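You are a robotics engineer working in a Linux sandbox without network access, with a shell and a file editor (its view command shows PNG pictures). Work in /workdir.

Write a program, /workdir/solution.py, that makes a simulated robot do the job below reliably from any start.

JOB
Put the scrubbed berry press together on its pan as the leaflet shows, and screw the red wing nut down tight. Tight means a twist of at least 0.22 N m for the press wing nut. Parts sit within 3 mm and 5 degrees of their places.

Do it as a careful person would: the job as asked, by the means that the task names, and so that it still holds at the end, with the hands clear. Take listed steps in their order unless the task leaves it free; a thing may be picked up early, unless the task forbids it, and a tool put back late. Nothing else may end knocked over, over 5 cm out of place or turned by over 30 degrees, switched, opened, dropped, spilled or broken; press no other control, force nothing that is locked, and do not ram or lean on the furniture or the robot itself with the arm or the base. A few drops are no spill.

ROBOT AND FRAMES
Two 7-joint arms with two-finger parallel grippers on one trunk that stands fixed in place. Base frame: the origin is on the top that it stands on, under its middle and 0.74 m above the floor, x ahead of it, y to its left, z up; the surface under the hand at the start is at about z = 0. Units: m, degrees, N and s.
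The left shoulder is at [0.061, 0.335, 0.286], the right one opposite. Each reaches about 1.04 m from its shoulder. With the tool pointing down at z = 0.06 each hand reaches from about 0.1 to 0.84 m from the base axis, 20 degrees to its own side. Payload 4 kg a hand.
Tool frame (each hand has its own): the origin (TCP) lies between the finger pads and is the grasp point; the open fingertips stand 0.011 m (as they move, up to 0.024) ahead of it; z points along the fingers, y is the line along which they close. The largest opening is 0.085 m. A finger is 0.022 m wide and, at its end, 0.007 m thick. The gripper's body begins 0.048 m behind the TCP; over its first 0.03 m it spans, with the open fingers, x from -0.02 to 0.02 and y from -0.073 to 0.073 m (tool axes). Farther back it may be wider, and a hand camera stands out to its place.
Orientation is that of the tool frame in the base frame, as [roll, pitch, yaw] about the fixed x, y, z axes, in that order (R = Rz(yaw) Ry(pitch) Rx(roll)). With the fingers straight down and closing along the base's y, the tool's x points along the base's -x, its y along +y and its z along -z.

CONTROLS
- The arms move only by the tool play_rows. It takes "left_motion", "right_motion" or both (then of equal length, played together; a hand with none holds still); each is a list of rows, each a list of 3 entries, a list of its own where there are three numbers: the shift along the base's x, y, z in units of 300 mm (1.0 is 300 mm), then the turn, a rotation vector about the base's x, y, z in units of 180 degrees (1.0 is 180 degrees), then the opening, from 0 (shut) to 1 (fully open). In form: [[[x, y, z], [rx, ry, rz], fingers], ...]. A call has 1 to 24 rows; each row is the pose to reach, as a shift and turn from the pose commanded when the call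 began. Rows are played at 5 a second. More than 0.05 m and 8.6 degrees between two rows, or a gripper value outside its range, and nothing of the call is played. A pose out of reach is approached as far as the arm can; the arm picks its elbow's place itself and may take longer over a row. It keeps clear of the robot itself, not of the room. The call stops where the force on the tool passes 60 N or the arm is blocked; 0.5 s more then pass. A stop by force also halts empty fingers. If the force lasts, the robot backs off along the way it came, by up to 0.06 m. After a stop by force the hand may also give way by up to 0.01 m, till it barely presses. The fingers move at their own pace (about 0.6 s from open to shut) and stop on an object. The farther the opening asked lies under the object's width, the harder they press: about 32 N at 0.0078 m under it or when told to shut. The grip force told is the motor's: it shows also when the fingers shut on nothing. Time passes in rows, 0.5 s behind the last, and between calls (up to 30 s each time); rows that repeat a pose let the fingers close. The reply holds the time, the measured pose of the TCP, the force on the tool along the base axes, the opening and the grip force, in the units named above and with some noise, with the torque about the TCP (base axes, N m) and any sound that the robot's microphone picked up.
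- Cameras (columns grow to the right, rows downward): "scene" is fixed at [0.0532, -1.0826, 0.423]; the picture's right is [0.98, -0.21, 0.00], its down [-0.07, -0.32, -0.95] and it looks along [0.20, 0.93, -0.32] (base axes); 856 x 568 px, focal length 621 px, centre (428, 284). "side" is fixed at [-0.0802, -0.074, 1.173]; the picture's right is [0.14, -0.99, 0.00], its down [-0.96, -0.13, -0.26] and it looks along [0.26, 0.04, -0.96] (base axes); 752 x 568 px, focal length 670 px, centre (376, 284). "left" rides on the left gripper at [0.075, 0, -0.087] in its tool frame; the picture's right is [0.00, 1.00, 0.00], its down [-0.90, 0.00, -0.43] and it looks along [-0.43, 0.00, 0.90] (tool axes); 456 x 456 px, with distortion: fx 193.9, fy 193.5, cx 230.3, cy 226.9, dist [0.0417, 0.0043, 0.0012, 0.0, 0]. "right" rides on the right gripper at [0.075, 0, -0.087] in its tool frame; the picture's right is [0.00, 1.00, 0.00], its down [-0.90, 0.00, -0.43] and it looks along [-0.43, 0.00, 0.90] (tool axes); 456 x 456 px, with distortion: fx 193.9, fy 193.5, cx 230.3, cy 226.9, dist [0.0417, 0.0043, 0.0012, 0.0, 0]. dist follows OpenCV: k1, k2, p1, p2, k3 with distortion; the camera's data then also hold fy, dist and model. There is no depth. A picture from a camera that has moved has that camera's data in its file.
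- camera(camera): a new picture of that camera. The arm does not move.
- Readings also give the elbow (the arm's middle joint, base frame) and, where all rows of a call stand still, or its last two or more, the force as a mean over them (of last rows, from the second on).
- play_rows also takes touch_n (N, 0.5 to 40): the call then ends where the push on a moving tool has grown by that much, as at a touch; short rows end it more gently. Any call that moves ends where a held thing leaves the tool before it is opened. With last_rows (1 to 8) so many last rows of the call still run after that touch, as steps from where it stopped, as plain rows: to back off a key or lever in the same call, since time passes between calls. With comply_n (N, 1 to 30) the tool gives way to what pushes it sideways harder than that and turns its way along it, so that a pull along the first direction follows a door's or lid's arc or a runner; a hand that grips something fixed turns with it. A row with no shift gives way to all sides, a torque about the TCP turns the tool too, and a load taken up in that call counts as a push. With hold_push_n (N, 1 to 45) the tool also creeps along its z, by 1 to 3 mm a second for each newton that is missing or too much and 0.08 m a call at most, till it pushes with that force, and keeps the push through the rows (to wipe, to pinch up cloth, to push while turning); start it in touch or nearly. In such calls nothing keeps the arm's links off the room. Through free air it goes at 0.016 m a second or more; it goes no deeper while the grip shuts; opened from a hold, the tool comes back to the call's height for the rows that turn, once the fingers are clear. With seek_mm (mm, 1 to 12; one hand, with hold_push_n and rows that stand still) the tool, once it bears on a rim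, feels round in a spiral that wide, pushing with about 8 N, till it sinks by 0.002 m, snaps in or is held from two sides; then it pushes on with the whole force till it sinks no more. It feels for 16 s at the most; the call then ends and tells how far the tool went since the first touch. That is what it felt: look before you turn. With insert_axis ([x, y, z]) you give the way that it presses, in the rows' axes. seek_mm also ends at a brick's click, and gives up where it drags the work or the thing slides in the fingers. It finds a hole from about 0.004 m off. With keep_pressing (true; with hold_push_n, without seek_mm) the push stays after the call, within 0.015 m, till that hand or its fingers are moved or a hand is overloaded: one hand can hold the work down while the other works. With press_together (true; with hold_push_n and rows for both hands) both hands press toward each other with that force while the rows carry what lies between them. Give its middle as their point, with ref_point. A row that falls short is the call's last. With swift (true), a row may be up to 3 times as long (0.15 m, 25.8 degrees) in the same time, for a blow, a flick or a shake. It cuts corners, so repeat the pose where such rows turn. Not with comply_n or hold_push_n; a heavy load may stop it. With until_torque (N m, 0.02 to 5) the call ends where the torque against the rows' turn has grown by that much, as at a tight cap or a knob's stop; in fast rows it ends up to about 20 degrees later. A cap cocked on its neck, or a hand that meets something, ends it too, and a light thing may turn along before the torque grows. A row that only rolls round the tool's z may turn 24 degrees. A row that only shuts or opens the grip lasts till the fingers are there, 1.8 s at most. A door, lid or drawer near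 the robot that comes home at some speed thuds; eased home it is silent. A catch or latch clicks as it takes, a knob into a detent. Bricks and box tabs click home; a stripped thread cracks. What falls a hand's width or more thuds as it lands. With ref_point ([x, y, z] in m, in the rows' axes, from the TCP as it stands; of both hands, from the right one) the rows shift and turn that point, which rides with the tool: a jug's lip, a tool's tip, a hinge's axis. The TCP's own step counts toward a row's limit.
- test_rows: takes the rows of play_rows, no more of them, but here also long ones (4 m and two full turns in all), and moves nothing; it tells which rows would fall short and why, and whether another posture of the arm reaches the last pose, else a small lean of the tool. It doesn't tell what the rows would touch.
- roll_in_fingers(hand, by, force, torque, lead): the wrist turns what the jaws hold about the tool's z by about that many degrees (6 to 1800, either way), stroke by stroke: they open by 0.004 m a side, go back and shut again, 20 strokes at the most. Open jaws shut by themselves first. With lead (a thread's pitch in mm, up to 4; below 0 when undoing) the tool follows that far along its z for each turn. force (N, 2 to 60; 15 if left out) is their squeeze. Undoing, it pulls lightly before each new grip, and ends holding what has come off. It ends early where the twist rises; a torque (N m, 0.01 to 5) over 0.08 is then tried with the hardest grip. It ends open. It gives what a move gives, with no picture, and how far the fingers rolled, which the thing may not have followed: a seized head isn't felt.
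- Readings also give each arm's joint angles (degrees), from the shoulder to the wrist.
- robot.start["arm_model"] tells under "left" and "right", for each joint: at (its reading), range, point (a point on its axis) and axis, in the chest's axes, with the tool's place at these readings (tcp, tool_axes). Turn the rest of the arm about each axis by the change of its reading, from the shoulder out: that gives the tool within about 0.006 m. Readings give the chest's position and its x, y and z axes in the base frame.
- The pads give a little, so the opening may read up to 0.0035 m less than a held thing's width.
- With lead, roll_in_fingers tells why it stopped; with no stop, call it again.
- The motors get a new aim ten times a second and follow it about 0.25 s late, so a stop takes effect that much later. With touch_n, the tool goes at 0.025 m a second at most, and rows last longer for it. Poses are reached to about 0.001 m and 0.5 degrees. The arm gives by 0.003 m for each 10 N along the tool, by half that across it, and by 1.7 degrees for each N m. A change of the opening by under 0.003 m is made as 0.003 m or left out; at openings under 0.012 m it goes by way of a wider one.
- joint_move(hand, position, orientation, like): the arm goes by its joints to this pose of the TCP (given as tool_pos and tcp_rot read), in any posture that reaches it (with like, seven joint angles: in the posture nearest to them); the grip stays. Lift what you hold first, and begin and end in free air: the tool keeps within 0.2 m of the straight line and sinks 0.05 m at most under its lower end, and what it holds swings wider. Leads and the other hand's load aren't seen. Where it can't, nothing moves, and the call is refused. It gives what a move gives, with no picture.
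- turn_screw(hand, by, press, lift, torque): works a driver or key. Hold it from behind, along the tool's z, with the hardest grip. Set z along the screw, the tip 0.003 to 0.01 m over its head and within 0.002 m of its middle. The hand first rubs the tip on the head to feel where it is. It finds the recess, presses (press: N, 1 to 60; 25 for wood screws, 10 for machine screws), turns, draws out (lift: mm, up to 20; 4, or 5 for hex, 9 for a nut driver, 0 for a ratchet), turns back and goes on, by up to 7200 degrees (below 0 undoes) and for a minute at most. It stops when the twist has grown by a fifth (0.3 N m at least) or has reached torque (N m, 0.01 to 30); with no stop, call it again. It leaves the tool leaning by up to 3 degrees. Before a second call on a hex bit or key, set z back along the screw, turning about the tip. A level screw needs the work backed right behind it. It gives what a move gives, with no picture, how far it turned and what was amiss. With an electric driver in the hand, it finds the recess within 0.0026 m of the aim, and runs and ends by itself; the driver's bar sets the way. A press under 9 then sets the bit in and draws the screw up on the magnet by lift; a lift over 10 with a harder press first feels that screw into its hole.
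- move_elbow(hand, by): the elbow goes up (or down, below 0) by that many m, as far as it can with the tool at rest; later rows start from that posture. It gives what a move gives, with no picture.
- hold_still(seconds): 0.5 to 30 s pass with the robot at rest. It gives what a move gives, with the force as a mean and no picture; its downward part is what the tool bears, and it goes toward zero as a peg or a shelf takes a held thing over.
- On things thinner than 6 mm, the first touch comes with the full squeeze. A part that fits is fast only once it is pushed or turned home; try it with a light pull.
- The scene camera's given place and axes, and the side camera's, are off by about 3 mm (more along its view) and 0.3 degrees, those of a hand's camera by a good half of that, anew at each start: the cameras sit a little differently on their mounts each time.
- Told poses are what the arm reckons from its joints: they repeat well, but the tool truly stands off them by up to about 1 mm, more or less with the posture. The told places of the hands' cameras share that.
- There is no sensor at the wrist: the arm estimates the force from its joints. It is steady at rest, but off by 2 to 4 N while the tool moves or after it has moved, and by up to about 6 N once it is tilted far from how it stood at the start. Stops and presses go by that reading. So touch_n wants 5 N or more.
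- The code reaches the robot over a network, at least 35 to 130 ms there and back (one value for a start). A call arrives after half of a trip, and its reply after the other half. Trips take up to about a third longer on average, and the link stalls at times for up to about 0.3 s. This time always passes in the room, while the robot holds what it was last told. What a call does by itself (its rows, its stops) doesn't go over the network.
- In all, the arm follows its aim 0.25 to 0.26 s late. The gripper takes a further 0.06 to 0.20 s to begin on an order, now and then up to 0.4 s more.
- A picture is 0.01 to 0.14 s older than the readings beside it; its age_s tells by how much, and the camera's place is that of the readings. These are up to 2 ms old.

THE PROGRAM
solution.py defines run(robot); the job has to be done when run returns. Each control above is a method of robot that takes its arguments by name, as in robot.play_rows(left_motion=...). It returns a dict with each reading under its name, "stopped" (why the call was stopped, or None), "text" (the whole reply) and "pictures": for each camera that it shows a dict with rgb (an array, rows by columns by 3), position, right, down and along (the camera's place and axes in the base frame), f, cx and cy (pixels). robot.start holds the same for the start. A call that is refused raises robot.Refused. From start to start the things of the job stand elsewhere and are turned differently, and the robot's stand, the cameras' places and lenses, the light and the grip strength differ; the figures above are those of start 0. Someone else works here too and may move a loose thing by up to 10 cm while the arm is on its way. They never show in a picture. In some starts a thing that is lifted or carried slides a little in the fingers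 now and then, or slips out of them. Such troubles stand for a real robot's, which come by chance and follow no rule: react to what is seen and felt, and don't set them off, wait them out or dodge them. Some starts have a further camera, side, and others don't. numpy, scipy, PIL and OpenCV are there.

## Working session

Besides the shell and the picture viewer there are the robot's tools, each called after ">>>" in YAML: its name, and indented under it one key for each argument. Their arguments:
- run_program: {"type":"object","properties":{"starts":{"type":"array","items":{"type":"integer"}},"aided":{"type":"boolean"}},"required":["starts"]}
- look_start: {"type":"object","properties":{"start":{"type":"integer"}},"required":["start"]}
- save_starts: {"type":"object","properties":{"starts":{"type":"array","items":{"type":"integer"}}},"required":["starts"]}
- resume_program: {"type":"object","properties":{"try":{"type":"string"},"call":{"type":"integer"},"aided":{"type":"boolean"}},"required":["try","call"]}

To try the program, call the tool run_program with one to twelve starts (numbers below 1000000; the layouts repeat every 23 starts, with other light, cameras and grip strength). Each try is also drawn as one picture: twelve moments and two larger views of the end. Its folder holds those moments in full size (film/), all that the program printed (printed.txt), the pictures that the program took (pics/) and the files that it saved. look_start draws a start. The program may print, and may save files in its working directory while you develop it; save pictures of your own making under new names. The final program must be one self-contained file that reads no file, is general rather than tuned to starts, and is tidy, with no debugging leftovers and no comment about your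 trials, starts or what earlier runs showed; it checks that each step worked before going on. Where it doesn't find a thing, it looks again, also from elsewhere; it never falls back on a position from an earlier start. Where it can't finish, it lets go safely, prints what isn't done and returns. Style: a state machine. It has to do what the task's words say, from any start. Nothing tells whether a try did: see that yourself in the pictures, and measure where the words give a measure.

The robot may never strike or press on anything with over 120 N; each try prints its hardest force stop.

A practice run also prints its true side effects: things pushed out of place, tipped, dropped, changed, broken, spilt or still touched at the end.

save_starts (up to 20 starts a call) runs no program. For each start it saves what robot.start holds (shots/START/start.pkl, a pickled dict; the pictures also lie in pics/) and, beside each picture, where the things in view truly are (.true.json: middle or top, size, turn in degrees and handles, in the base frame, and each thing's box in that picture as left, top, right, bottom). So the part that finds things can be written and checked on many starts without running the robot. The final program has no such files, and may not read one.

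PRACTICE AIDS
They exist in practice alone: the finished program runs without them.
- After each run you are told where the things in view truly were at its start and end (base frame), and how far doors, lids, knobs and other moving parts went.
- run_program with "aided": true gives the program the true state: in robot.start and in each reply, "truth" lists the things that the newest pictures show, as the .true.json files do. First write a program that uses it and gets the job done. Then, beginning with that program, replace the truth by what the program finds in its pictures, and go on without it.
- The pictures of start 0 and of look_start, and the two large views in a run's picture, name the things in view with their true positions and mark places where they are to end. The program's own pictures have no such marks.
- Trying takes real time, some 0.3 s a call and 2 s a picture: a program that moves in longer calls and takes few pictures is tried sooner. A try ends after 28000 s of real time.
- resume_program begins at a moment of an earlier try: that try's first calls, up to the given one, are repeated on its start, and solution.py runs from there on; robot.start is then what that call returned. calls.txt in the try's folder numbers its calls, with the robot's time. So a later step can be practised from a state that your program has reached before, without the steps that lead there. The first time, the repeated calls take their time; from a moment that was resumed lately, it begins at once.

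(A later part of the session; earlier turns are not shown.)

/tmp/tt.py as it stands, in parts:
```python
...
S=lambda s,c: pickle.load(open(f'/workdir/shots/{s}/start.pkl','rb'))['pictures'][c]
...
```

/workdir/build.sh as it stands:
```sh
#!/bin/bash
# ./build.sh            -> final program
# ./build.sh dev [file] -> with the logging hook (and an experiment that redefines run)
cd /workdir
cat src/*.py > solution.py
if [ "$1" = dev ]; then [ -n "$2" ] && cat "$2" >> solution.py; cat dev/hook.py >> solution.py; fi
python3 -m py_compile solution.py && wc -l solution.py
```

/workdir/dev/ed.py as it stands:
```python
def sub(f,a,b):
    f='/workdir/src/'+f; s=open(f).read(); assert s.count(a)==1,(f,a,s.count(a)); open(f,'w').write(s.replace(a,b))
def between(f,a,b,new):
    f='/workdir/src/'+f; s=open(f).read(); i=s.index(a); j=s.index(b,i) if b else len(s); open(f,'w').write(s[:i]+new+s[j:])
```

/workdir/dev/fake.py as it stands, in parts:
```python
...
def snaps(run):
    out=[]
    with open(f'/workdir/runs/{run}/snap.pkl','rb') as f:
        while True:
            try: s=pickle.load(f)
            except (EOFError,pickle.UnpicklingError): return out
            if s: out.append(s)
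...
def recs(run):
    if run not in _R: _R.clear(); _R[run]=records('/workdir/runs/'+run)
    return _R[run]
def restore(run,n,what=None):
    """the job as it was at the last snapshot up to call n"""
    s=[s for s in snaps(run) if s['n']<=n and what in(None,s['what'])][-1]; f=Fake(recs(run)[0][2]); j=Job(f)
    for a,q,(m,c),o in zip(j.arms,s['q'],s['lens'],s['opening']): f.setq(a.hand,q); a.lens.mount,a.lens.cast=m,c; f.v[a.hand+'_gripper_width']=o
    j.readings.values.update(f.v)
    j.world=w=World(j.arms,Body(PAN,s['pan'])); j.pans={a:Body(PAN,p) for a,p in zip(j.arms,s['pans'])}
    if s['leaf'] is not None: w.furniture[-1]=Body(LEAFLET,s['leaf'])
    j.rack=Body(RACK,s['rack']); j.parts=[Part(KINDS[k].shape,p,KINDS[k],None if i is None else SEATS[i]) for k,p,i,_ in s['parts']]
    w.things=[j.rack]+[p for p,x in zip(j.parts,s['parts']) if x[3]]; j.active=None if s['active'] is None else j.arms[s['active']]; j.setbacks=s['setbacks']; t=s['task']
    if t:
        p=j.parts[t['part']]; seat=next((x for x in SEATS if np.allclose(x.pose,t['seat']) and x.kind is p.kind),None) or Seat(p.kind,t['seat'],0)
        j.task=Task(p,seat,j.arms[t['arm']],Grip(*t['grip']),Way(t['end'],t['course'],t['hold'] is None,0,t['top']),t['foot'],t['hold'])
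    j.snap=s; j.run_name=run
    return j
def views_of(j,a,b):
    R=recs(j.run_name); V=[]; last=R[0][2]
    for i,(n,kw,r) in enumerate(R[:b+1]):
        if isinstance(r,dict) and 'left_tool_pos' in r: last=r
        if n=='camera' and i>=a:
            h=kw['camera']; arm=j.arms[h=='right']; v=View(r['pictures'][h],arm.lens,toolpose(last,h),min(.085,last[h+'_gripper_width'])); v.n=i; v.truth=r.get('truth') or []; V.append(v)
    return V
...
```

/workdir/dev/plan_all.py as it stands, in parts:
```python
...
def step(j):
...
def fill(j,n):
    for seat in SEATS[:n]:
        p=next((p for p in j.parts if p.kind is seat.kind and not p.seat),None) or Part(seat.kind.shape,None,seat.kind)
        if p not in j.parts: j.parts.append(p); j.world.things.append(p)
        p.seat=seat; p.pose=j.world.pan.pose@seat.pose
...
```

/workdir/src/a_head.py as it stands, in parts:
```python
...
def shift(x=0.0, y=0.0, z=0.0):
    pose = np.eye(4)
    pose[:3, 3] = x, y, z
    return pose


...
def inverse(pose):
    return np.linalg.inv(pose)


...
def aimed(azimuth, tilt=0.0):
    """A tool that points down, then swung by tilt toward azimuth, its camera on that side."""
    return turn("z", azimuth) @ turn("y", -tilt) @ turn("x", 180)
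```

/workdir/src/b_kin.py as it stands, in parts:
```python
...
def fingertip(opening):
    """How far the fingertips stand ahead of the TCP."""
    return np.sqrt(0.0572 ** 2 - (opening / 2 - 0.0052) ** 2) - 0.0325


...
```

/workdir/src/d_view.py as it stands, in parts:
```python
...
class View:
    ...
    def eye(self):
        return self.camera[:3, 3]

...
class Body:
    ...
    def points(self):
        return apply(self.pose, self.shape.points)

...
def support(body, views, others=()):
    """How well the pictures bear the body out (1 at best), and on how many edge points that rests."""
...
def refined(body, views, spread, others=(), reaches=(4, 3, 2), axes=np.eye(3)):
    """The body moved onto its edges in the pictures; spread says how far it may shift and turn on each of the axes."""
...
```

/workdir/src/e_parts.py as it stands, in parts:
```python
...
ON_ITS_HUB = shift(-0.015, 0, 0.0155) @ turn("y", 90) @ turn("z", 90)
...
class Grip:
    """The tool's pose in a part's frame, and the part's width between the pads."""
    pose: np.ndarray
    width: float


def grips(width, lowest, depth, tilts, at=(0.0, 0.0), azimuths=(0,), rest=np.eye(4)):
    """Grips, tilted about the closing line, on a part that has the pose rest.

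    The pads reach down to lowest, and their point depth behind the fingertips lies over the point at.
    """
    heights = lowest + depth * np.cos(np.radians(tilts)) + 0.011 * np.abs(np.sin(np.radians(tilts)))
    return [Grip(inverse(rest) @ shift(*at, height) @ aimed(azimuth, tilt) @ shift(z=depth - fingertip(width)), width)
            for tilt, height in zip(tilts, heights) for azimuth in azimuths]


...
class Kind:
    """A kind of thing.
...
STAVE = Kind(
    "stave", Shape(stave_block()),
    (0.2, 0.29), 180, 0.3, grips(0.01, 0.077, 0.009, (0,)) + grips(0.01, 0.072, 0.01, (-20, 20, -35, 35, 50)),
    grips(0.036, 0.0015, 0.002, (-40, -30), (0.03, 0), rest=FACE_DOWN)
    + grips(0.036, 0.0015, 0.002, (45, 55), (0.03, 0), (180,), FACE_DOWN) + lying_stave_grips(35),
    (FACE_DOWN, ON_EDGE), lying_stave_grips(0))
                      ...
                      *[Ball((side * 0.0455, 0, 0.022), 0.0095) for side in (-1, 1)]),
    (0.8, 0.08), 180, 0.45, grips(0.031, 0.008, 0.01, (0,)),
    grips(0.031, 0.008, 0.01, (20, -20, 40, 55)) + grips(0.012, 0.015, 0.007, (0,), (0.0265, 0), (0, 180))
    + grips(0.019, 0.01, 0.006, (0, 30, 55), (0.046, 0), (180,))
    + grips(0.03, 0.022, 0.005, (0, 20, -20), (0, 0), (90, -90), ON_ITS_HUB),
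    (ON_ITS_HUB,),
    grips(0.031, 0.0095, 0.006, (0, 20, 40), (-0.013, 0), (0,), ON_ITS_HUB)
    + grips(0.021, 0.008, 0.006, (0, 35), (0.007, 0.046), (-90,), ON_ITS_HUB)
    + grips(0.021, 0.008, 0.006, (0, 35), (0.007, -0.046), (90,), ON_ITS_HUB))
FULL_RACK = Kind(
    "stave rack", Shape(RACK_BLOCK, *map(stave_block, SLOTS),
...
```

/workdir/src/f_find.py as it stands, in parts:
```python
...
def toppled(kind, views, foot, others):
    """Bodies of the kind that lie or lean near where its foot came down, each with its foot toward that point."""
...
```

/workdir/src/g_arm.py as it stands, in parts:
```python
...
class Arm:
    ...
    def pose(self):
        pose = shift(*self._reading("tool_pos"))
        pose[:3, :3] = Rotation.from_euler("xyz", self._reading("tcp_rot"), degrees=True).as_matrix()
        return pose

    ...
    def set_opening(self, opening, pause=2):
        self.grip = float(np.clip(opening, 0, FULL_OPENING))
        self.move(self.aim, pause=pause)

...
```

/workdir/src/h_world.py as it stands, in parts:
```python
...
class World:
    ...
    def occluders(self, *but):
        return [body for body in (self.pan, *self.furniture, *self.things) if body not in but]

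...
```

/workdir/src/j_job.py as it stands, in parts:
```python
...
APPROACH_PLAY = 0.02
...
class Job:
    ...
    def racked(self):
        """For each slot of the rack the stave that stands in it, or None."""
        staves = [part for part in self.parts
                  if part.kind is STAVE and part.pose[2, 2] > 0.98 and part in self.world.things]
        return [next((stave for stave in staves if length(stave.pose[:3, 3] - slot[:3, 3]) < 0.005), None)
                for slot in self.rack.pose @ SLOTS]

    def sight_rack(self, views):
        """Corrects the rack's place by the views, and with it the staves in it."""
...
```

View /workdir/v/o.png

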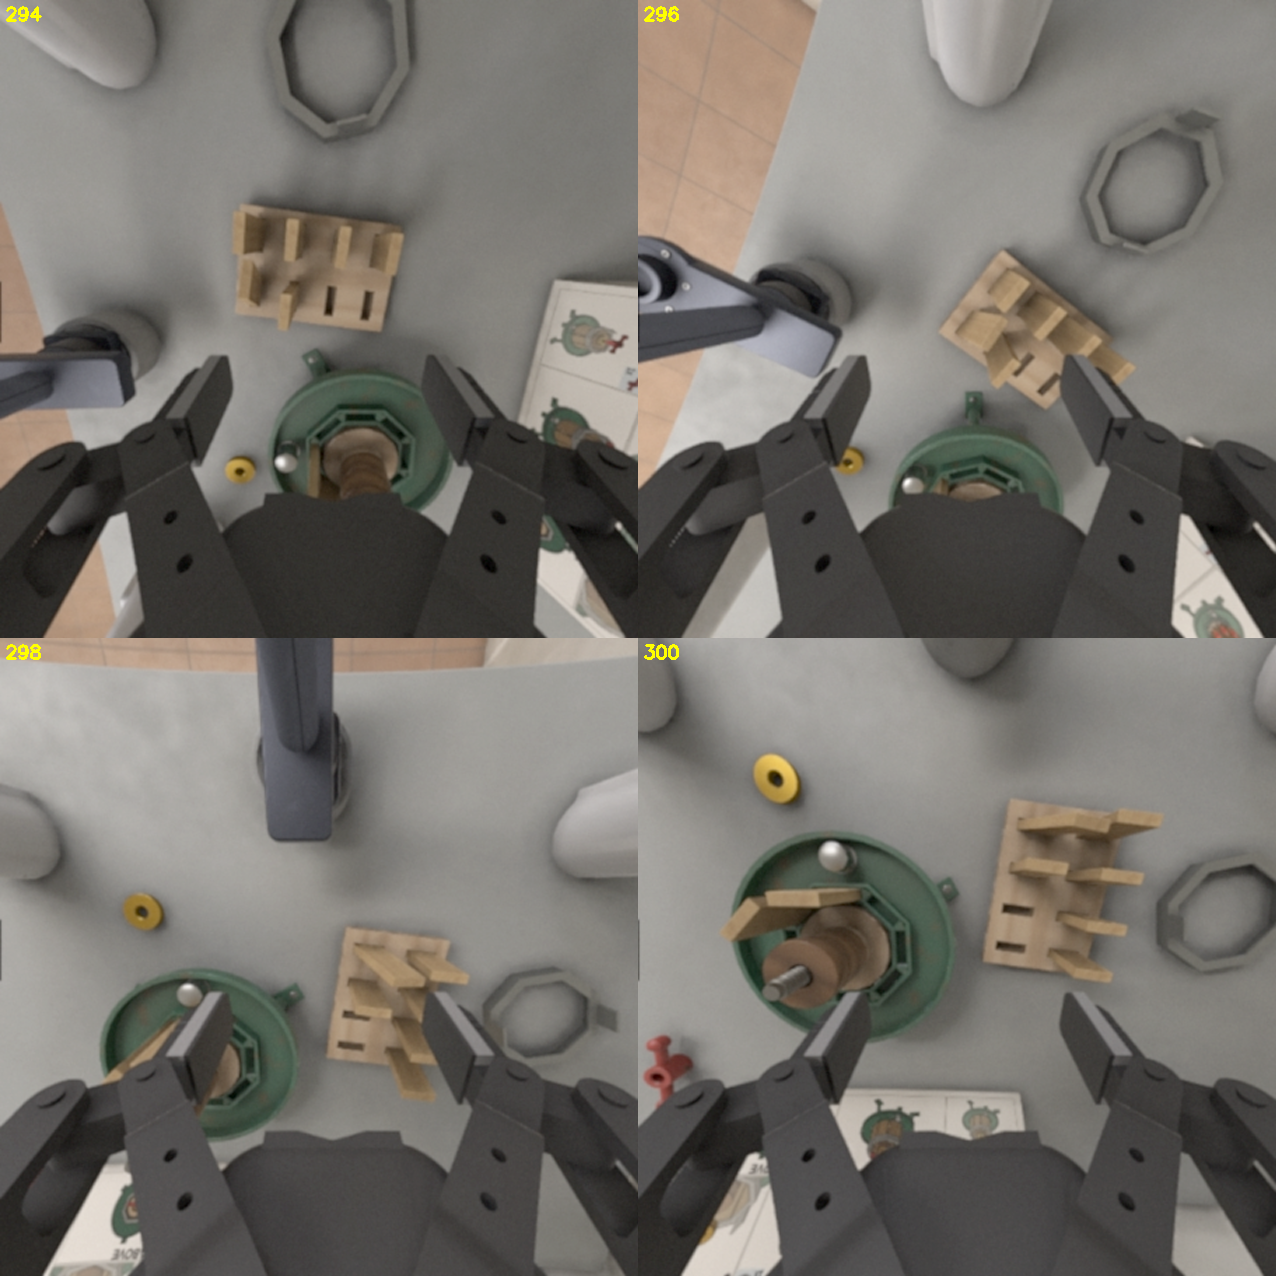

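```bash
cd /workdir/dev; cat > t62.py <<'EOF'
from plan_all import *
run='026_start46'; R=recs(run); S=[s for s in snaps(run) if s['what']=='search' and s['n']>280]
truth=np.array([.194,.087,.06]); allV=[]
for s in S[:5]:
    a=s['n']; cams=[i for i in range(a+1,min(a+16,len(R))) if R[i][0]=='camera'][:4]
    j=restore(run,a,'search'); V=views_of(j,a+1,cams[-1]); p=j.task.part; allV+=V
    if p in j.world.things: j.world.things.remove(p)
    others=j.world.occluders(); j.sight_rack(V)
    print(a,'foot',j.task.foot,'racked',[np.round(support(q,V,j.world.occluders(q))[0],2) for q in j.racked() if q])
    B=sorted(((support(b,V,others),b) for b in toppled(STAVE,V,j.task.foot,others)),key=lambda x:-x[0][0])
    for (sc,n),b in B[:3]:
        print('   ',round(sc,2),n,np.round((b.middle-truth)*1e3,1),'z',np.round(b.pose[:3,2],2),'y',np.round(b.pose[:3,1],2),'low',round(b.points[:,2].min(),3),[round(support(b,[v],others)[0],2) for v in V])
    if a==S[0]['n']: first_=B
for (sc,n),b in first_[:3]:
    b=refined(b,allV,(.004,)*3+(5,)*3,others); print('all',np.round(support(b,allV,others),2),np.round((b.middle-truth)*1e3,1),np.round(b.pose[:3,2],2),np.round(b.pose[:3,1],2))
EOF
python3 t62.py; cd ..; grep -h -A1 "likeliest" runs/0{17,18,19,23,26}_*/printed.txt | grep -B1 "search stave" | grep -v '^--' | paste - - | sed -e 's/@[0-9]* likeliest//' -e 's/@[0-9]* search stave \[[^]]*\]//' | cut -c1-170
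```

```text
291 foot [0.188  0.0756 0.046 ] racked [np.float64(0.52), np.float64(0.67), np.float64(0.6), np.float64(0.56), np.float64(0.55)]
    0.4 534 [5.2 3.8 8.8] z [0.13 0.28 0.95] y [ 0.95 -0.32 -0.04] low 0.018 [np.float64(0.3), np.float64(0.4), np.float64(0.45), np.float64(0.41)]
    0.35 461 [7.4 4.1 5.6] z [0.07 0.22 0.97] y [-0.99 -0.14  0.1 ] low 0.015 [np.float64(0.19), np.float64(0.39), np.float64(0.42), np.float64(0.32)]
    0.3 532 [ 4.4 19.   2.4] z [0.15 0.57 0.81] y [-0.96  0.29 -0.02] low 0.013 [np.float64(0.33), np.float64(0.28), np.float64(0.34), np.float64(0.23)]
323 foot [0.1511 0.0945 0.02  ] racked [np.float64(0.46), np.float64(0.65), np.float64(0.68), np.float64(0.53), np.float64(0.5)]
    0.53 494 [0.8 2.4 4.5] z [0.14 0.26 0.96] y [-0.98  0.15  0.11] low 0.014 [np.float64(0.41), np.float64(0.56), np.float64(0.51), np.float64(0.58)]
    0.49 558 [3.  4.  9.7] z [0.13 0.29 0.95] y [-0.97  0.22  0.06] low 0.019 [np.float64(0.5), np.float64(0.61), np.float64(0.46), np.float64(0.36)]
    0.47 550 [3.5 2.9 7. ] z [0.13 0.29 0.95] y [-0.96  0.27  0.05] low 0.016 [np.float64(0.48), np.float64(0.56), np.float64(0.44), np.float64(0.33)]
355 foot [0.1351 0.0545 0.02  ] racked [np.float64(0.61), np.float64(0.57), np.float64(0.57), np.float64(0.58), np.float64(0.59)]
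    0.46 494 [5.9 2.8 5.2] z [0.14 0.31 0.94] y [-0.97 -0.13  0.19] low 0.015 [np.float64(0.42), np.float64(0.52), np.float64(0.42), np.float64(0.44)]
    0.43 500 [-0.4  5.8 18.1] z [0.04 0.32 0.94] y [-0.99  0.13  0.  ] low 0.027 [np.float64(0.51), np.float64(0.47), np.float64(0.31), np.float64(0.38)]
    0.42 476 [1.  1.6 2.9] z [0.14 0.29 0.95] y [-0.9  -0.35  0.24] low 0.013 [np.float64(0.35), np.float64(0.5), np.float64(0.45), np.float64(0.36)]
367 foot [0.188  0.0756 0.046 ] racked [np.float64(0.48), np.float64(0.65), np.float64(0.64), np.float64(0.65), np.float64(0.6)]
    0.37 445 [5.3 2.2 5. ] z [0.12 0.28 0.95] y [-0.98 -0.12  0.16] low 0.015 [np.float64(0.48), np.float64(0.35), np.float64(0.39), np.float64(0.18)]
    0.36 321 [ 18.3  20.5 -32.9] z [0.16 0.99 0.  ] y [ 0.24 -0.04  0.97] low 0.018 [np.float64(0.32), np.float64(0.3), np.float64(0.41), np.float64(0.42)]
    0.35 514 [ 7.   9.3 11.1] z [0.09 0.11 0.99] y [-0.99  0.06  0.08] low 0.022 [np.float64(0.27), np.float64(0.38), np.float64(0.27), np.float64(0.47)]
397 foot [0.1883 0.0753 0.0054] racked [np.float64(0.51), np.float64(0.61), np.float64(0.66), np.float64(0.54), np.float64(0.63)]
    0.43 508 [5.6 2.3 5.1] z [0.14 0.3  0.95] y [-0.97 -0.14  0.18] low 0.015 [np.float64(0.5), np.float64(0.47), np.float64(0.38), np.float64(0.3)]
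    0.42 551 [ 5.5  6.6 18.9] z [0.2  0.29 0.94] y [-0.97  0.22  0.14] low 0.028 [np.float64(0.43), np.float64(0.38), np.float64(0.38), np.float64(0.43)]
    0.41 496 [2.4 2.9 6.4] z [-0.05  0.2   0.98] y [ 0.98 -0.2   0.09] low 0.016 [np.float64(0.61), np.float64(0.4), np.float64(0.23), np.float64(0.29)]
all [   0.43 2644.  ] [ 4.4  5.2 13.9] [0.13 0.29 0.95] [ 0.97 -0.26 -0.06]
all [   0.39 2431.  ] [5.4 2.  3.9] [0.13 0.29 0.95] [-0.97 -0.13  0.18]
all [   0.29 2537.  ] [ 4.  19.3  0.9] [0.2  0.61 0.76] [-0.96  0.29  0.01]
 [(0.71, 479, 32), (0.71, 478, 32), (0.59, 472, 33), (0.54, 455, 38), (0.47, 528, 32)]	 tilt 32 err [0.1, 0.5, 0.1] tilt 32
 [(0.73, 489, 39), (0.73, 488, 39), (0.67, 510, 38), (0.64, 490, 37), (0.58, 526, 32)]	 tilt 39 err [0.4, -0.1, -0.1] tilt 39
 [(0.81, 378, 90), (0.81, 377, 90), (0.66, 457, 89), (0.64, 455, 90), (0.2, 482, 40)]	 tilt 90 err [-0.0, 0.1, -1.2] tilt 90
 [(0.82, 460, 114), (0.82, 459, 113), (0.72, 415, 107), (0.66, 423, 102), (0.66, 421, 102)]	 tilt 113 err [-0.4, 1.5, -1.4] tilt 113
 [(0.68, 538, 90), (0.6, 437, 90), (0.58, 435, 90), (0.58, 434, 90), (0.55, 543, 119)]	 tilt 90 err [-0.4, 0.4, -0.8] tilt 90
 [(0.87, 370, 90), (0.49, 545, 101), (0.49, 532, 87), (0.17, 403, 0)]	 tilt 90 err [1.2, -1.1, -1.3] tilt 90
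 [(0.76, 407, 91), (0.76, 407, 90), (0.75, 410, 90), (0.69, 488, 90), (0.61, 462, 80)]	 tilt 90 err [0.4, -0.6, -0.9] tilt 90
 [(0.81, 406, 112), (0.81, 405, 112), (0.02, 512, 0)]	 tilt 112 err [-0.5, -0.0, -2.0] tilt 112
 [(0.86, 461, 103), (0.86, 460, 103), (0.86, 459, 103), (0.86, 457, 103), (0.86, 456, 103)]	 tilt 103 err [-0.4, -0.4, -1.0] tilt 103
 [(0.77, 506, 20), (0.55, 477, 14), (0.48, 477, 13), (0.4, 571, 89), (0.39, 503, 32)]	 tilt 20 err [-0.4, -0.7, -0.4] tilt 20
 [(0.76, 550, 20), (0.75, 546, 21), (0.43, 481, 22), (0.42, 494, 16), (0.42, 456, 90)]	 tilt 20 err [-0.4, -0.1, -0.4] tilt 20
 [(0.74, 507, 20), (0.74, 506, 20), (0.74, 503, 21), (0.55, 471, 31), (0.48, 488, 21)]	 tilt 20 err [-0.2, -0.4, -0.4] tilt 21
 [(0.74, 542, 21), (0.73, 537, 21), (0.51, 553, 21), (0.48, 522, 27), (0.35, 489, 11)]	 tilt 21 err [-0.8, -0.2, -2.0] tilt 21
 [(0.72, 521, 21), (0.7, 517, 22), (0.56, 478, 31), (0.46, 536, 23), (0.37, 453, 38)]	 tilt 21 err [-1.2, -0.2, -0.7] tilt 22
 [(0.77, 506, 22), (0.77, 497, 22), (0.6, 481, 32), (0.47, 513, 31), (0.37, 588, 99)]	 tilt 22 err [-1.2, -0.2, -0.1] tilt 22
 [(0.88, 387, 87), (0.87, 386, 87), (0.87, 385, 87), (0.78, 472, 83), (0.75, 456, 90)]	 tilt 87 err [-0.2, 0.2, -0.6] tilt 88
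 [(0.9, 273, 90), (0.89, 275, 90), (0.75, 356, 82), (0.74, 345, 79), (0.73, 367, 84)]	 tilt 90 err [-0.7, -0.2, 0.0] tilt 90
 [(0.88, 485, 90), (0.74, 533, 89), (0.06, 485, 0)]	 tilt 90 err [-0.0, -1.2, 0.0] tilt 90
 [(0.76, 525, 92), (0.62, 496, 91), (0.61, 500, 90), (0.55, 531, 105), (0.53, 560, 121)]	 tilt 92 err [0.1, -0.4, -0.4] tilt 92
 [(0.71, 450, 115), (0.62, 369, 127), (0.6, 449, 127), (0.56, 451, 114), (0.55, 447, 112)]	 tilt 115 err [0.2, -0.6, 0.0] tilt 114
 [(0.7, 491, 90), (0.56, 502, 106), (0.4, 542, 89), (0.4, 461, 75), (0.39, 456, 109)]	 tilt 90 err [-0.2, -0.4, -1.3] tilt 90
 [(0.93, 411, 90), (0.8, 502, 90), (0.09, 471, 0)]	 tilt 90 err [0.2, -0.5, 0.0] tilt 90
 [(0.45, 383, 13), (0.41, 470, 1), (0.35, 490, 94), (0.35, 366, 0)]	 tilt 13
 [(0.45, 392, 11), (0.41, 510, 95), (0.3, 405, 82), (0.27, 560, 84), (0.18, 563, 12)]	 tilt 11
 [(0.42, 557, 87), (0.39, 455, 88), (0.21, 536, 9)]	 tilt 87
 [(0.7, 324, 68), (0.62, 404, 71), (0.03, 410, 0)]	 tilt 68 err [-0.4, -0.0, -0.1] tilt 68
 [(0.46, 442, 8), (0.38, 440, 9), (0.36, 466, 96), (0.36, 444, 1), (0.33, 579, 95)]	 tilt 8
 [(0.5, 291, 86), (0.45, 270, 85), (0.39, 488, 91), (0.36, 466, 96), (0.15, 512, 8)]	 tilt 86 err [10.9, 12.8, -20.6] tilt 0
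 [(0.87, 453, 90), (0.42, 266, 0), (0.02, 472, 0)]	 tilt 90 err [1.6, 0.2, 0.0] tilt 90
 [(0.49, 480, 96), (0.42, 405, 86), (0.4, 497, 98), (0.33, 600, 106), (0.31, 487, 95)]	 tilt 96
 [(0.86, 442, 105), (0.07, 446, 0)]	 tilt 105 err [0.1, -0.0, 0.2] tilt 105
 [(0.89, 447, 90), (0.78, 490, 90), (0.67, 446, 90), (0.0, 506, 0)]	 tilt 90 err [0.0, 0.1, 0.0] tilt 90
 [(0.77, 488, 108), (0.76, 493, 108), (0.75, 514, 108), (0.69, 516, 110), (0.56, 585, 108)]	 tilt 108 err [-1.0, 0.3, -0.1] tilt 108
 [(0.46, 427, 81), (0.32, 303, 0)]	 tilt 81 err [-2.6, 3.5, 3.0] tilt 94
 [(0.52, 521, 83), (0.42, 409, 0), (0.39, 518, 46), (0.13, 544, 28)]	 tilt 83 err [3.2, 1.8, 7.5] tilt 94
 [(0.9, 415, 90), (0.08, 636, 0)]	 tilt 90 err [0.5, -0.5, 0.0] tilt 90
 [(0.88, 442, 91), (0.88, 437, 91), (0.87, 442, 91), (0.71, 458, 91), (0.39, 285, 0)]	 tilt 91 err [0.8, -0.0, -1.4] tilt 90
 [(0.51, 445, 2), (0.46, 442, 1), (0.45, 368, 0), (0.44, 473, 4), (0.42, 448, 10)]	 tilt 2 err [3.6, 1.5, 25.1] tilt 8
 [(0.43, 520, 7), (0.38, 522, 2), (0.33, 460, 2)]	 tilt 7 err [-1.2, 0.0, 15.9] tilt 8
 [(0.44, 590, 8), (0.42, 603, 4), (0.37, 278, 0), (0.32, 415, 81)]	 tilt 8 err [-2.9, -0.6, 14.9] tilt 8
 [(0.51, 444, 2), (0.5, 446, 2), (0.5, 422, 3), (0.41, 522, 9), (0.37, 541, 95)]	 tilt 2 err [2.7, -0.2, 24.5] tilt 8
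 [(0.43, 548, 90), (0.4, 382, 0), (0.39, 516, 2)]	 tilt 90
 [(0.89, 400, 90), (0.68, 154, 0), (0.52, 441, 3), (0.51, 449, 3), (0.44, 460, 91)]	 tilt 90 err [-0.7, 0.2, 0.0] tilt 90
 [(0.79, 432, 89), (0.62, 450, 96), (0.6, 364, 0), (0.58, 457, 86), (0.53, 457, 83)]	 tilt 89 err [-3.1, 0.4, 11.2] tilt 90
 [(0.92, 404, 90), (0.81, 514, 89), (0.8, 517, 89), (0.77, 405, 87), (0.51, 436, 88)]	 tilt 90 err [1.1, -0.3, 0.0] tilt 90
 [(0.92, 412, 90), (0.91, 413, 90), (0.91, 412, 90), (0.76, 492, 90), (0.75, 337, 89)]	 tilt 90 err [1.1, -0.2, 0.0] tilt 90
 [(0.92, 404, 90)]	 tilt 90 err [1.1, -0.5, 0.0] tilt 90
 [(0.91, 410, 90), (0.9, 412, 90), (0.76, 407, 87), (0.76, 399, 86), (0.75, 494, 90)]	 tilt 90 err [1.1, -0.2, 0.0] tilt 90
 [(0.53, 509, 0), (0.53, 502, 0), (0.37, 463, 2), (0.31, 459, 7), (0.28, 420, 100)]	 tilt 0 err [-0.6, -0.9, -0.5] tilt 0
 [(0.83, 352, 0), (0.57, 45, 88), (0.37, 86, 103), (0.33, 212, 40), (0.27, 339, 8)]	 tilt 0 err [-0.3, -0.7, -0.3] tilt 0
 [(0.51, 459, 91), (0.48, 512, 0), (0.47, 512, 0), (0.34, 561, 90), (0.31, 559, 21)]	 tilt 0 err [1.0, -0.3, -0.5] tilt 0
 [(0.47, 496, 0), (0.47, 486, 0), (0.45, 563, 90), (0.41, 486, 89), (0.38, 577, 92)]	 tilt 0 err [-0.5, -1.6, -0.5] tilt 0
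 [(0.74, 496, 0), (0.74, 491, 0), (0.56, 446, 1), (0.43, 509, 9), (0.37, 445, 7)]	 tilt 0 err [0.2, -1.4, -0.3] tilt 0
 [(0.55, 360, 0), (0.54, 359, 0), (0.53, 363, 89), (0.52, 372, 90), (0.37, 270, 8)]	 tilt 0 err [-0.2, -0.5, -0.5] tilt 0
 [(0.5, 503, 1), (0.49, 503, 0), (0.35, 533, 13), (0.35, 256, 88), (0.34, 588, 6)]	 tilt 0 err [-0.6, -0.6, -0.5] tilt 0
 [(0.61, 414, 0), (0.6, 414, 0), (0.45, 507, 2), (0.45, 506, 2), (0.42, 600, 2)]	 tilt 0 err [-0.6, -0.1, -0.5] tilt 0
```

```bash
cd /workdir/dev
cat t59.py; cat t52.py; grep -n "APPROACH_PLAY" ../src/*.py
```

```text
"""Monte-Carlo: standing nut plans"""
from plan_all import *
for s in map(int,sys.argv[1:]):
    rng=np.random.default_rng(s); j0=None
    for rep in range(6):
        j=setup(s); fill(j,16); p=Part(NUT.shape,None,NUT); c=j.world.pan.pose[:3,3]
        while True:
            p.pose=shift(*(c+apply(turn('z',rng.uniform(0,360)),(rng.uniform(.13,.24),0,0))))@turn('z',rng.uniform(0,360))
            if min(o.distance(p.points).min() for o in j.world.occluders(p))>0.012: break
        j.parts.append(p); j.world.things.append(p)
        line=f'{s} {(p.middle-c)[:2].round(2)} {round(heading(p.pose[:2,0]))} '
        for k in range(5):
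            if p.seat: break
            line+=step(j)
        print(line,flush=True)
"""Monte-Carlo: lying nut plans"""
from plan_all import *
for s in map(int,sys.argv[1:]):
    rng=np.random.default_rng(s)
    for rep in range(4):
        j=setup(s); fill(j,16); p=Part(NUT.shape,None,NUT); c=j.world.pan.pose[:3,3]
        while True:
            p.pose=shift(rng.uniform(.15,c[0]+.46),c[1]+rng.uniform(-.55,.6))@turn('z',rng.uniform(0,360))@NUT.lying[0]
            if min(o.distance(p.points).min() for o in j.world.occluders(p))>0.003 and (p.points[:,:2]<c[:2]+World.CORNER).all(): break
        j.parts.append(p); j.world.things.append(p)
        line=f'{s} {(p.middle-c)[:2].round(2)} {round(heading(p.pose[:2,2]))} '
        for k in range(5):
            if p.seat: break
            line+=step(j)
        print(line,flush=True)
../src/j_job.py:7:APPROACH_PLAY = 0.02
../src/j_job.py:156:        loads = [(hand_spheres(grip.width + APPROACH_PLAY), 0, ()), (OPEN_HAND, max(height + 0.059, LOOK_HEIGHT), ())]
../src/j_job.py:467:            way.end, arm.grip = part.pose @ hold, self.task.grip.width + APPROACH_PLAY
../src/j_job.py:572:        arm.set_opening(task.grip.width + APPROACH_PLAY)
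```

```bash
cd /workdir/dev; python3 - <<'EOF'
from ed import *
sub('e_parts.py','''    """The tool's pose in a part's frame, and the part's width between the pads."""
    pose: np.ndarray
    width: float


def grips(width, lowest, depth, tilts, at=(0.0, 0.0), azimuths=(0,), rest=np.eye(4)):''','''    """The tool's pose in a part's frame, the part's width between the pads, and how much wider they are opened."""
    pose: np.ndarray
    width: float
    play: float


def grips(width, lowest, depth, tilts, at=(0.0, 0.0), azimuths=(0,), rest=np.eye(4), play=0.02):''')
sub('e_parts.py','''    return [Grip(inverse(rest) @ shift(*at, height) @ aimed(azimuth, tilt) @ shift(z=depth - fingertip(width)), width)
            for tilt''','''    back = shift(z=depth - fingertip(width))
    return [Grip(inverse(rest) @ shift(*at, height) @ aimed(azimuth, tilt) @ back, width, play)
            for tilt''')
between('e_parts.py','''    (0.8, 0.08), 180, 0.45,''','FULL_RACK = Kind(','''    (0.8, 0.08), 180, 0.45, grips(0.031, 0.008, 0.01, (0,)),
    grips(0.031, 0.008, 0.01, (20, -20, 40, 55), play=0.012) + grips(0.031, 0.016, 0.006, (0,), play=0.008)
    + grips(0.012, 0.015, 0.007, (0,), (0.0265, 0), (0, 180), play=0.008)
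    + grips(0.03, 0.022, 0.005, (0, 20, -20), (0, 0), (90, -90), ON_ITS_HUB),
    (ON_ITS_HUB,), grips(0.031, 0.0095, 0.006, (0, 20, 40), (-0.013, 0), (0,), ON_ITS_HUB))
''')
sub('j_job.py','APPROACH_PLAY = 0.02\n','')
sub('j_job.py','grip.width + APPROACH_PLAY), 0, ())','grip.width + grip.play), 0, ())')
sub('j_job.py','self.task.grip.width + APPROACH_PLAY','self.task.grip.width + self.task.grip.play')
sub('j_job.py','arm.set_opening(task.grip.width + APPROACH_PLAY)','arm.set_opening(task.grip.width + task.grip.play)')
EOF
sed -i "s/Grip(\*t\['grip'\])/Grip(*t['grip'],.02)/" fake.py; cd ..; ./build.sh; cd dev; cat > t63.py <<'EOF'
"""the nut's plan in real snapshots"""
from plan_all import *
for run in sys.argv[1:]:
    S=[s for s in snaps(run) if s['what']=='choose' and sum(p[2] is not None for p in s['parts'])==16]
    j=restore(run,S[0]['n'],'choose') if S else restore(run,40,'choose')
    if not S: fill(j,16)
    line=run+' '
    for k in range(4):
        if not j.open_seats: break
        line+=step(j)
    print(line,flush=True)
EOF
python3 t63.py 026_start37 023_start14 023_start8 026_start41 026_start42 025_start8; (timeout 450 python3 t59.py 0 3 8 > /tmp/a.txt & timeout 450 python3 t59.py 14 17 22 > /tmp/b.txt; wait); cat /tmp/a.txt /tmp/b.txt
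```

```text
2077 solution.py
026_start37 [no grip on the wing nut] 
023_start14 win:1.0r1[ASIDE] win:0.8r0 
023_start8 win:1.3r4[ASIDE] win:0.8r0 
026_start41 win:1.1r3[ASIDE] win:0.7r0 
026_start42 win:1.0l1[ASIDE] win:0.6l0 
025_start8 win:1.4r6[ASIDE] win:0.6r0 
0 [-0.16 -0.13] -164 win:1.5l1s[ASIDE] win:1.8r0 
0 [ 0.08 -0.1 ] -97 win:1.6r4f[ASIDE] win:0.7r0 
0 [0.1 0.2] -165 win:0.7r0 
0 [0.14 0.14] -127 win:0.7l0 
0 [-0.07 -0.16] 49 win:1.3l0 
0 [-0.23  0.02] -24 win:0.8l0 
3 [0.13 0.08] -72 win:1.3r6[ASIDE] win:0.5r0 
3 [-0.15  0.02] -96 [no grip on the wing nut] 
3 [0.13 0.11] -174 win:0.7l0 
3 [-0.18  0.08] -94 [no grip on the wing nut] 
3 [ 0.16 -0.04] -127 win:1.6l3[ASIDE] win:0.8l4[ASIDE] win:0.9r0 
3 [ 0.15 -0.12] 170 win:0.7r0 
8 [ 0.05 -0.22] 141 win:1.0r0 
8 [-0.16  0.07] 39 win:1.2r5[ASIDE] win:0.5r0 
8 [-0.16  0.02] 93 [no grip on the wing nut] 
8 [0.06 0.14] -67 win:2.2l1s[ASIDE] win:1.0l0s 
8 [-0.14  0.07] -147 win:1.8l1[ASIDE] win:0.7r0 
8 [-0.16 -0.12] -32 win:0.7l0 
14 [ 0.08 -0.15] -107 win:0.8l0 
14 [ 0.13 -0.15] -163 win:0.8l0 
14 [ 0.02 -0.21] 168 win:0.8l0 
14 [-0.19 -0.09] 23 win:0.8l0 
14 [-0.13 -0.17] 144 win:1.0l0 
14 [-0.16 -0.01] -126 [no grip on the wing nut] 
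17 [ 0.08 -0.12] -159 [no grip on the wing nut] 
17 [-0.18  0.09] -95 win:1.3r2s[ASIDE] win:0.7r0 
17 [-0.19  0.05] 163 win:0.9r1[ASIDE] win:0.6r0 
17 [ 0.19 -0.11] 144 win:1.5r1[ASIDE] win:0.5r0 
17 [-0.14  0.19] -156 win:1.7l3s[ASIDE] win:1.5l0 
17 [-0.16 -0.01] -133 win:1.3r0 
22 [-0.1  -0.15] -4 win:0.7l0 
22 [ 0.13 -0.18] 19 win:0.8r0 
22 [-0.19 -0.07] 18 win:0.7l0 
22 [ 0.05 -0.17] 37 win:1.6r0 
22 [0.05 0.13] -176 [no grip on the wing nut] 
22 [-0.09 -0.15] -55 win:1.3l0 
```

```bash
cd /workdir && wc -l src/*.py && cat build.sh
```

```text
    88 src/a_head.py
   120 src/b_kin.py
   121 src/c_shapes.py
   253 src/d_view.py
   175 src/e_parts.py
   294 src/f_find.py
   190 src/g_arm.py
   178 src/h_world.py
   658 src/j_job.py
  2077 total
#!/bin/bash
# ./build.sh            -> final program
# ./build.sh dev [file] -> with the logging hook (and an experiment that redefines run)
cd /workdir
cat src/*.py > solution.py
if [ "$1" = dev ]; then [ -n "$2" ] && cat "$2" >> solution.py; cat dev/hook.py >> solution.py; fi
python3 -m py_compile solution.py && wc -l solution.py
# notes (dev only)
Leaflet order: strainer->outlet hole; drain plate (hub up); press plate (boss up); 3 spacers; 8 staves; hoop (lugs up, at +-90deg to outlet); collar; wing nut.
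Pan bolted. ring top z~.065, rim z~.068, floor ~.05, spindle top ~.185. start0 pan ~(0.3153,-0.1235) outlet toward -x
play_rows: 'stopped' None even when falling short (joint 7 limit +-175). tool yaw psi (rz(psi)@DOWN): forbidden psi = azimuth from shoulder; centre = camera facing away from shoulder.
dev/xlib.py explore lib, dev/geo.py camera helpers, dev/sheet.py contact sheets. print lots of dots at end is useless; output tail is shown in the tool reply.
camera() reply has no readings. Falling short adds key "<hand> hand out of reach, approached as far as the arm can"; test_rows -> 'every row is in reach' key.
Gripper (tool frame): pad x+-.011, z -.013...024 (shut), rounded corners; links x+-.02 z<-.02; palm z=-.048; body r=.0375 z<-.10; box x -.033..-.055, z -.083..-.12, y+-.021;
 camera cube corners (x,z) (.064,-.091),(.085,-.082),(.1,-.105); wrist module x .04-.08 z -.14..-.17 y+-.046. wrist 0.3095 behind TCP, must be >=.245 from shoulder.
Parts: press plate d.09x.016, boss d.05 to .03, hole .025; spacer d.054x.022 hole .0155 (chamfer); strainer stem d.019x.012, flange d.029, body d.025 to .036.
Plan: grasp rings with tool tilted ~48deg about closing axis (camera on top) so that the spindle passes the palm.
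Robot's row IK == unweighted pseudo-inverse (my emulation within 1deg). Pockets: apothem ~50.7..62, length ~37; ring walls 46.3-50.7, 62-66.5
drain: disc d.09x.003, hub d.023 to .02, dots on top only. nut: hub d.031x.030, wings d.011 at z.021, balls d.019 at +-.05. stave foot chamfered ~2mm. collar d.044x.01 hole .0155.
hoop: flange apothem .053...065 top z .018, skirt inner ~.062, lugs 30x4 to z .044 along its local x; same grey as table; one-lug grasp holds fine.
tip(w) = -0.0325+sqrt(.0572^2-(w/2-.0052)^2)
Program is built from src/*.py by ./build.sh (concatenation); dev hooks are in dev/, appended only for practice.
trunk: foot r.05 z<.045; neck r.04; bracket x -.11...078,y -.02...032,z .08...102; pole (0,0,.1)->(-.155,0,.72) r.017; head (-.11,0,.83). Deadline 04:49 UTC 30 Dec
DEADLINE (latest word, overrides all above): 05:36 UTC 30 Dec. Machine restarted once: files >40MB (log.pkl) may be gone
Run 023 (aided, x8 = forced asides): 7/8; start 2 failed (strainer toppled)
CORRECTION run 023: 4/8 (nut is NOT in the reply list: always read printed.txt); 35,19,0 = nut slipped and not found
Run 024 (x9: nut drops; lying nut via candidates(lying=True), wing_grips lean 57; own-shoulder clearance added)
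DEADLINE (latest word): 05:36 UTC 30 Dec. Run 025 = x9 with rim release
Run 025: rim release works (nut lands upright). start 0: slip in carry -> nut not found
sight_pushed added; closing line prints torque. Run 026 = aided hooked full, 37-48
Run 026: 37 (hoop cocked) and 46 (stave) failed; used starts up to 48
026 findings: (a) KNOB grips let the nut swing down & hit the bench (layout 14 needs a narrow rod grip) (b) hoop slid 13mm+droop 5deg -> cocked, check missed it (c) stave wedges edgewise ~20deg in slot; blurry starts 37,42,46 have low supports
```

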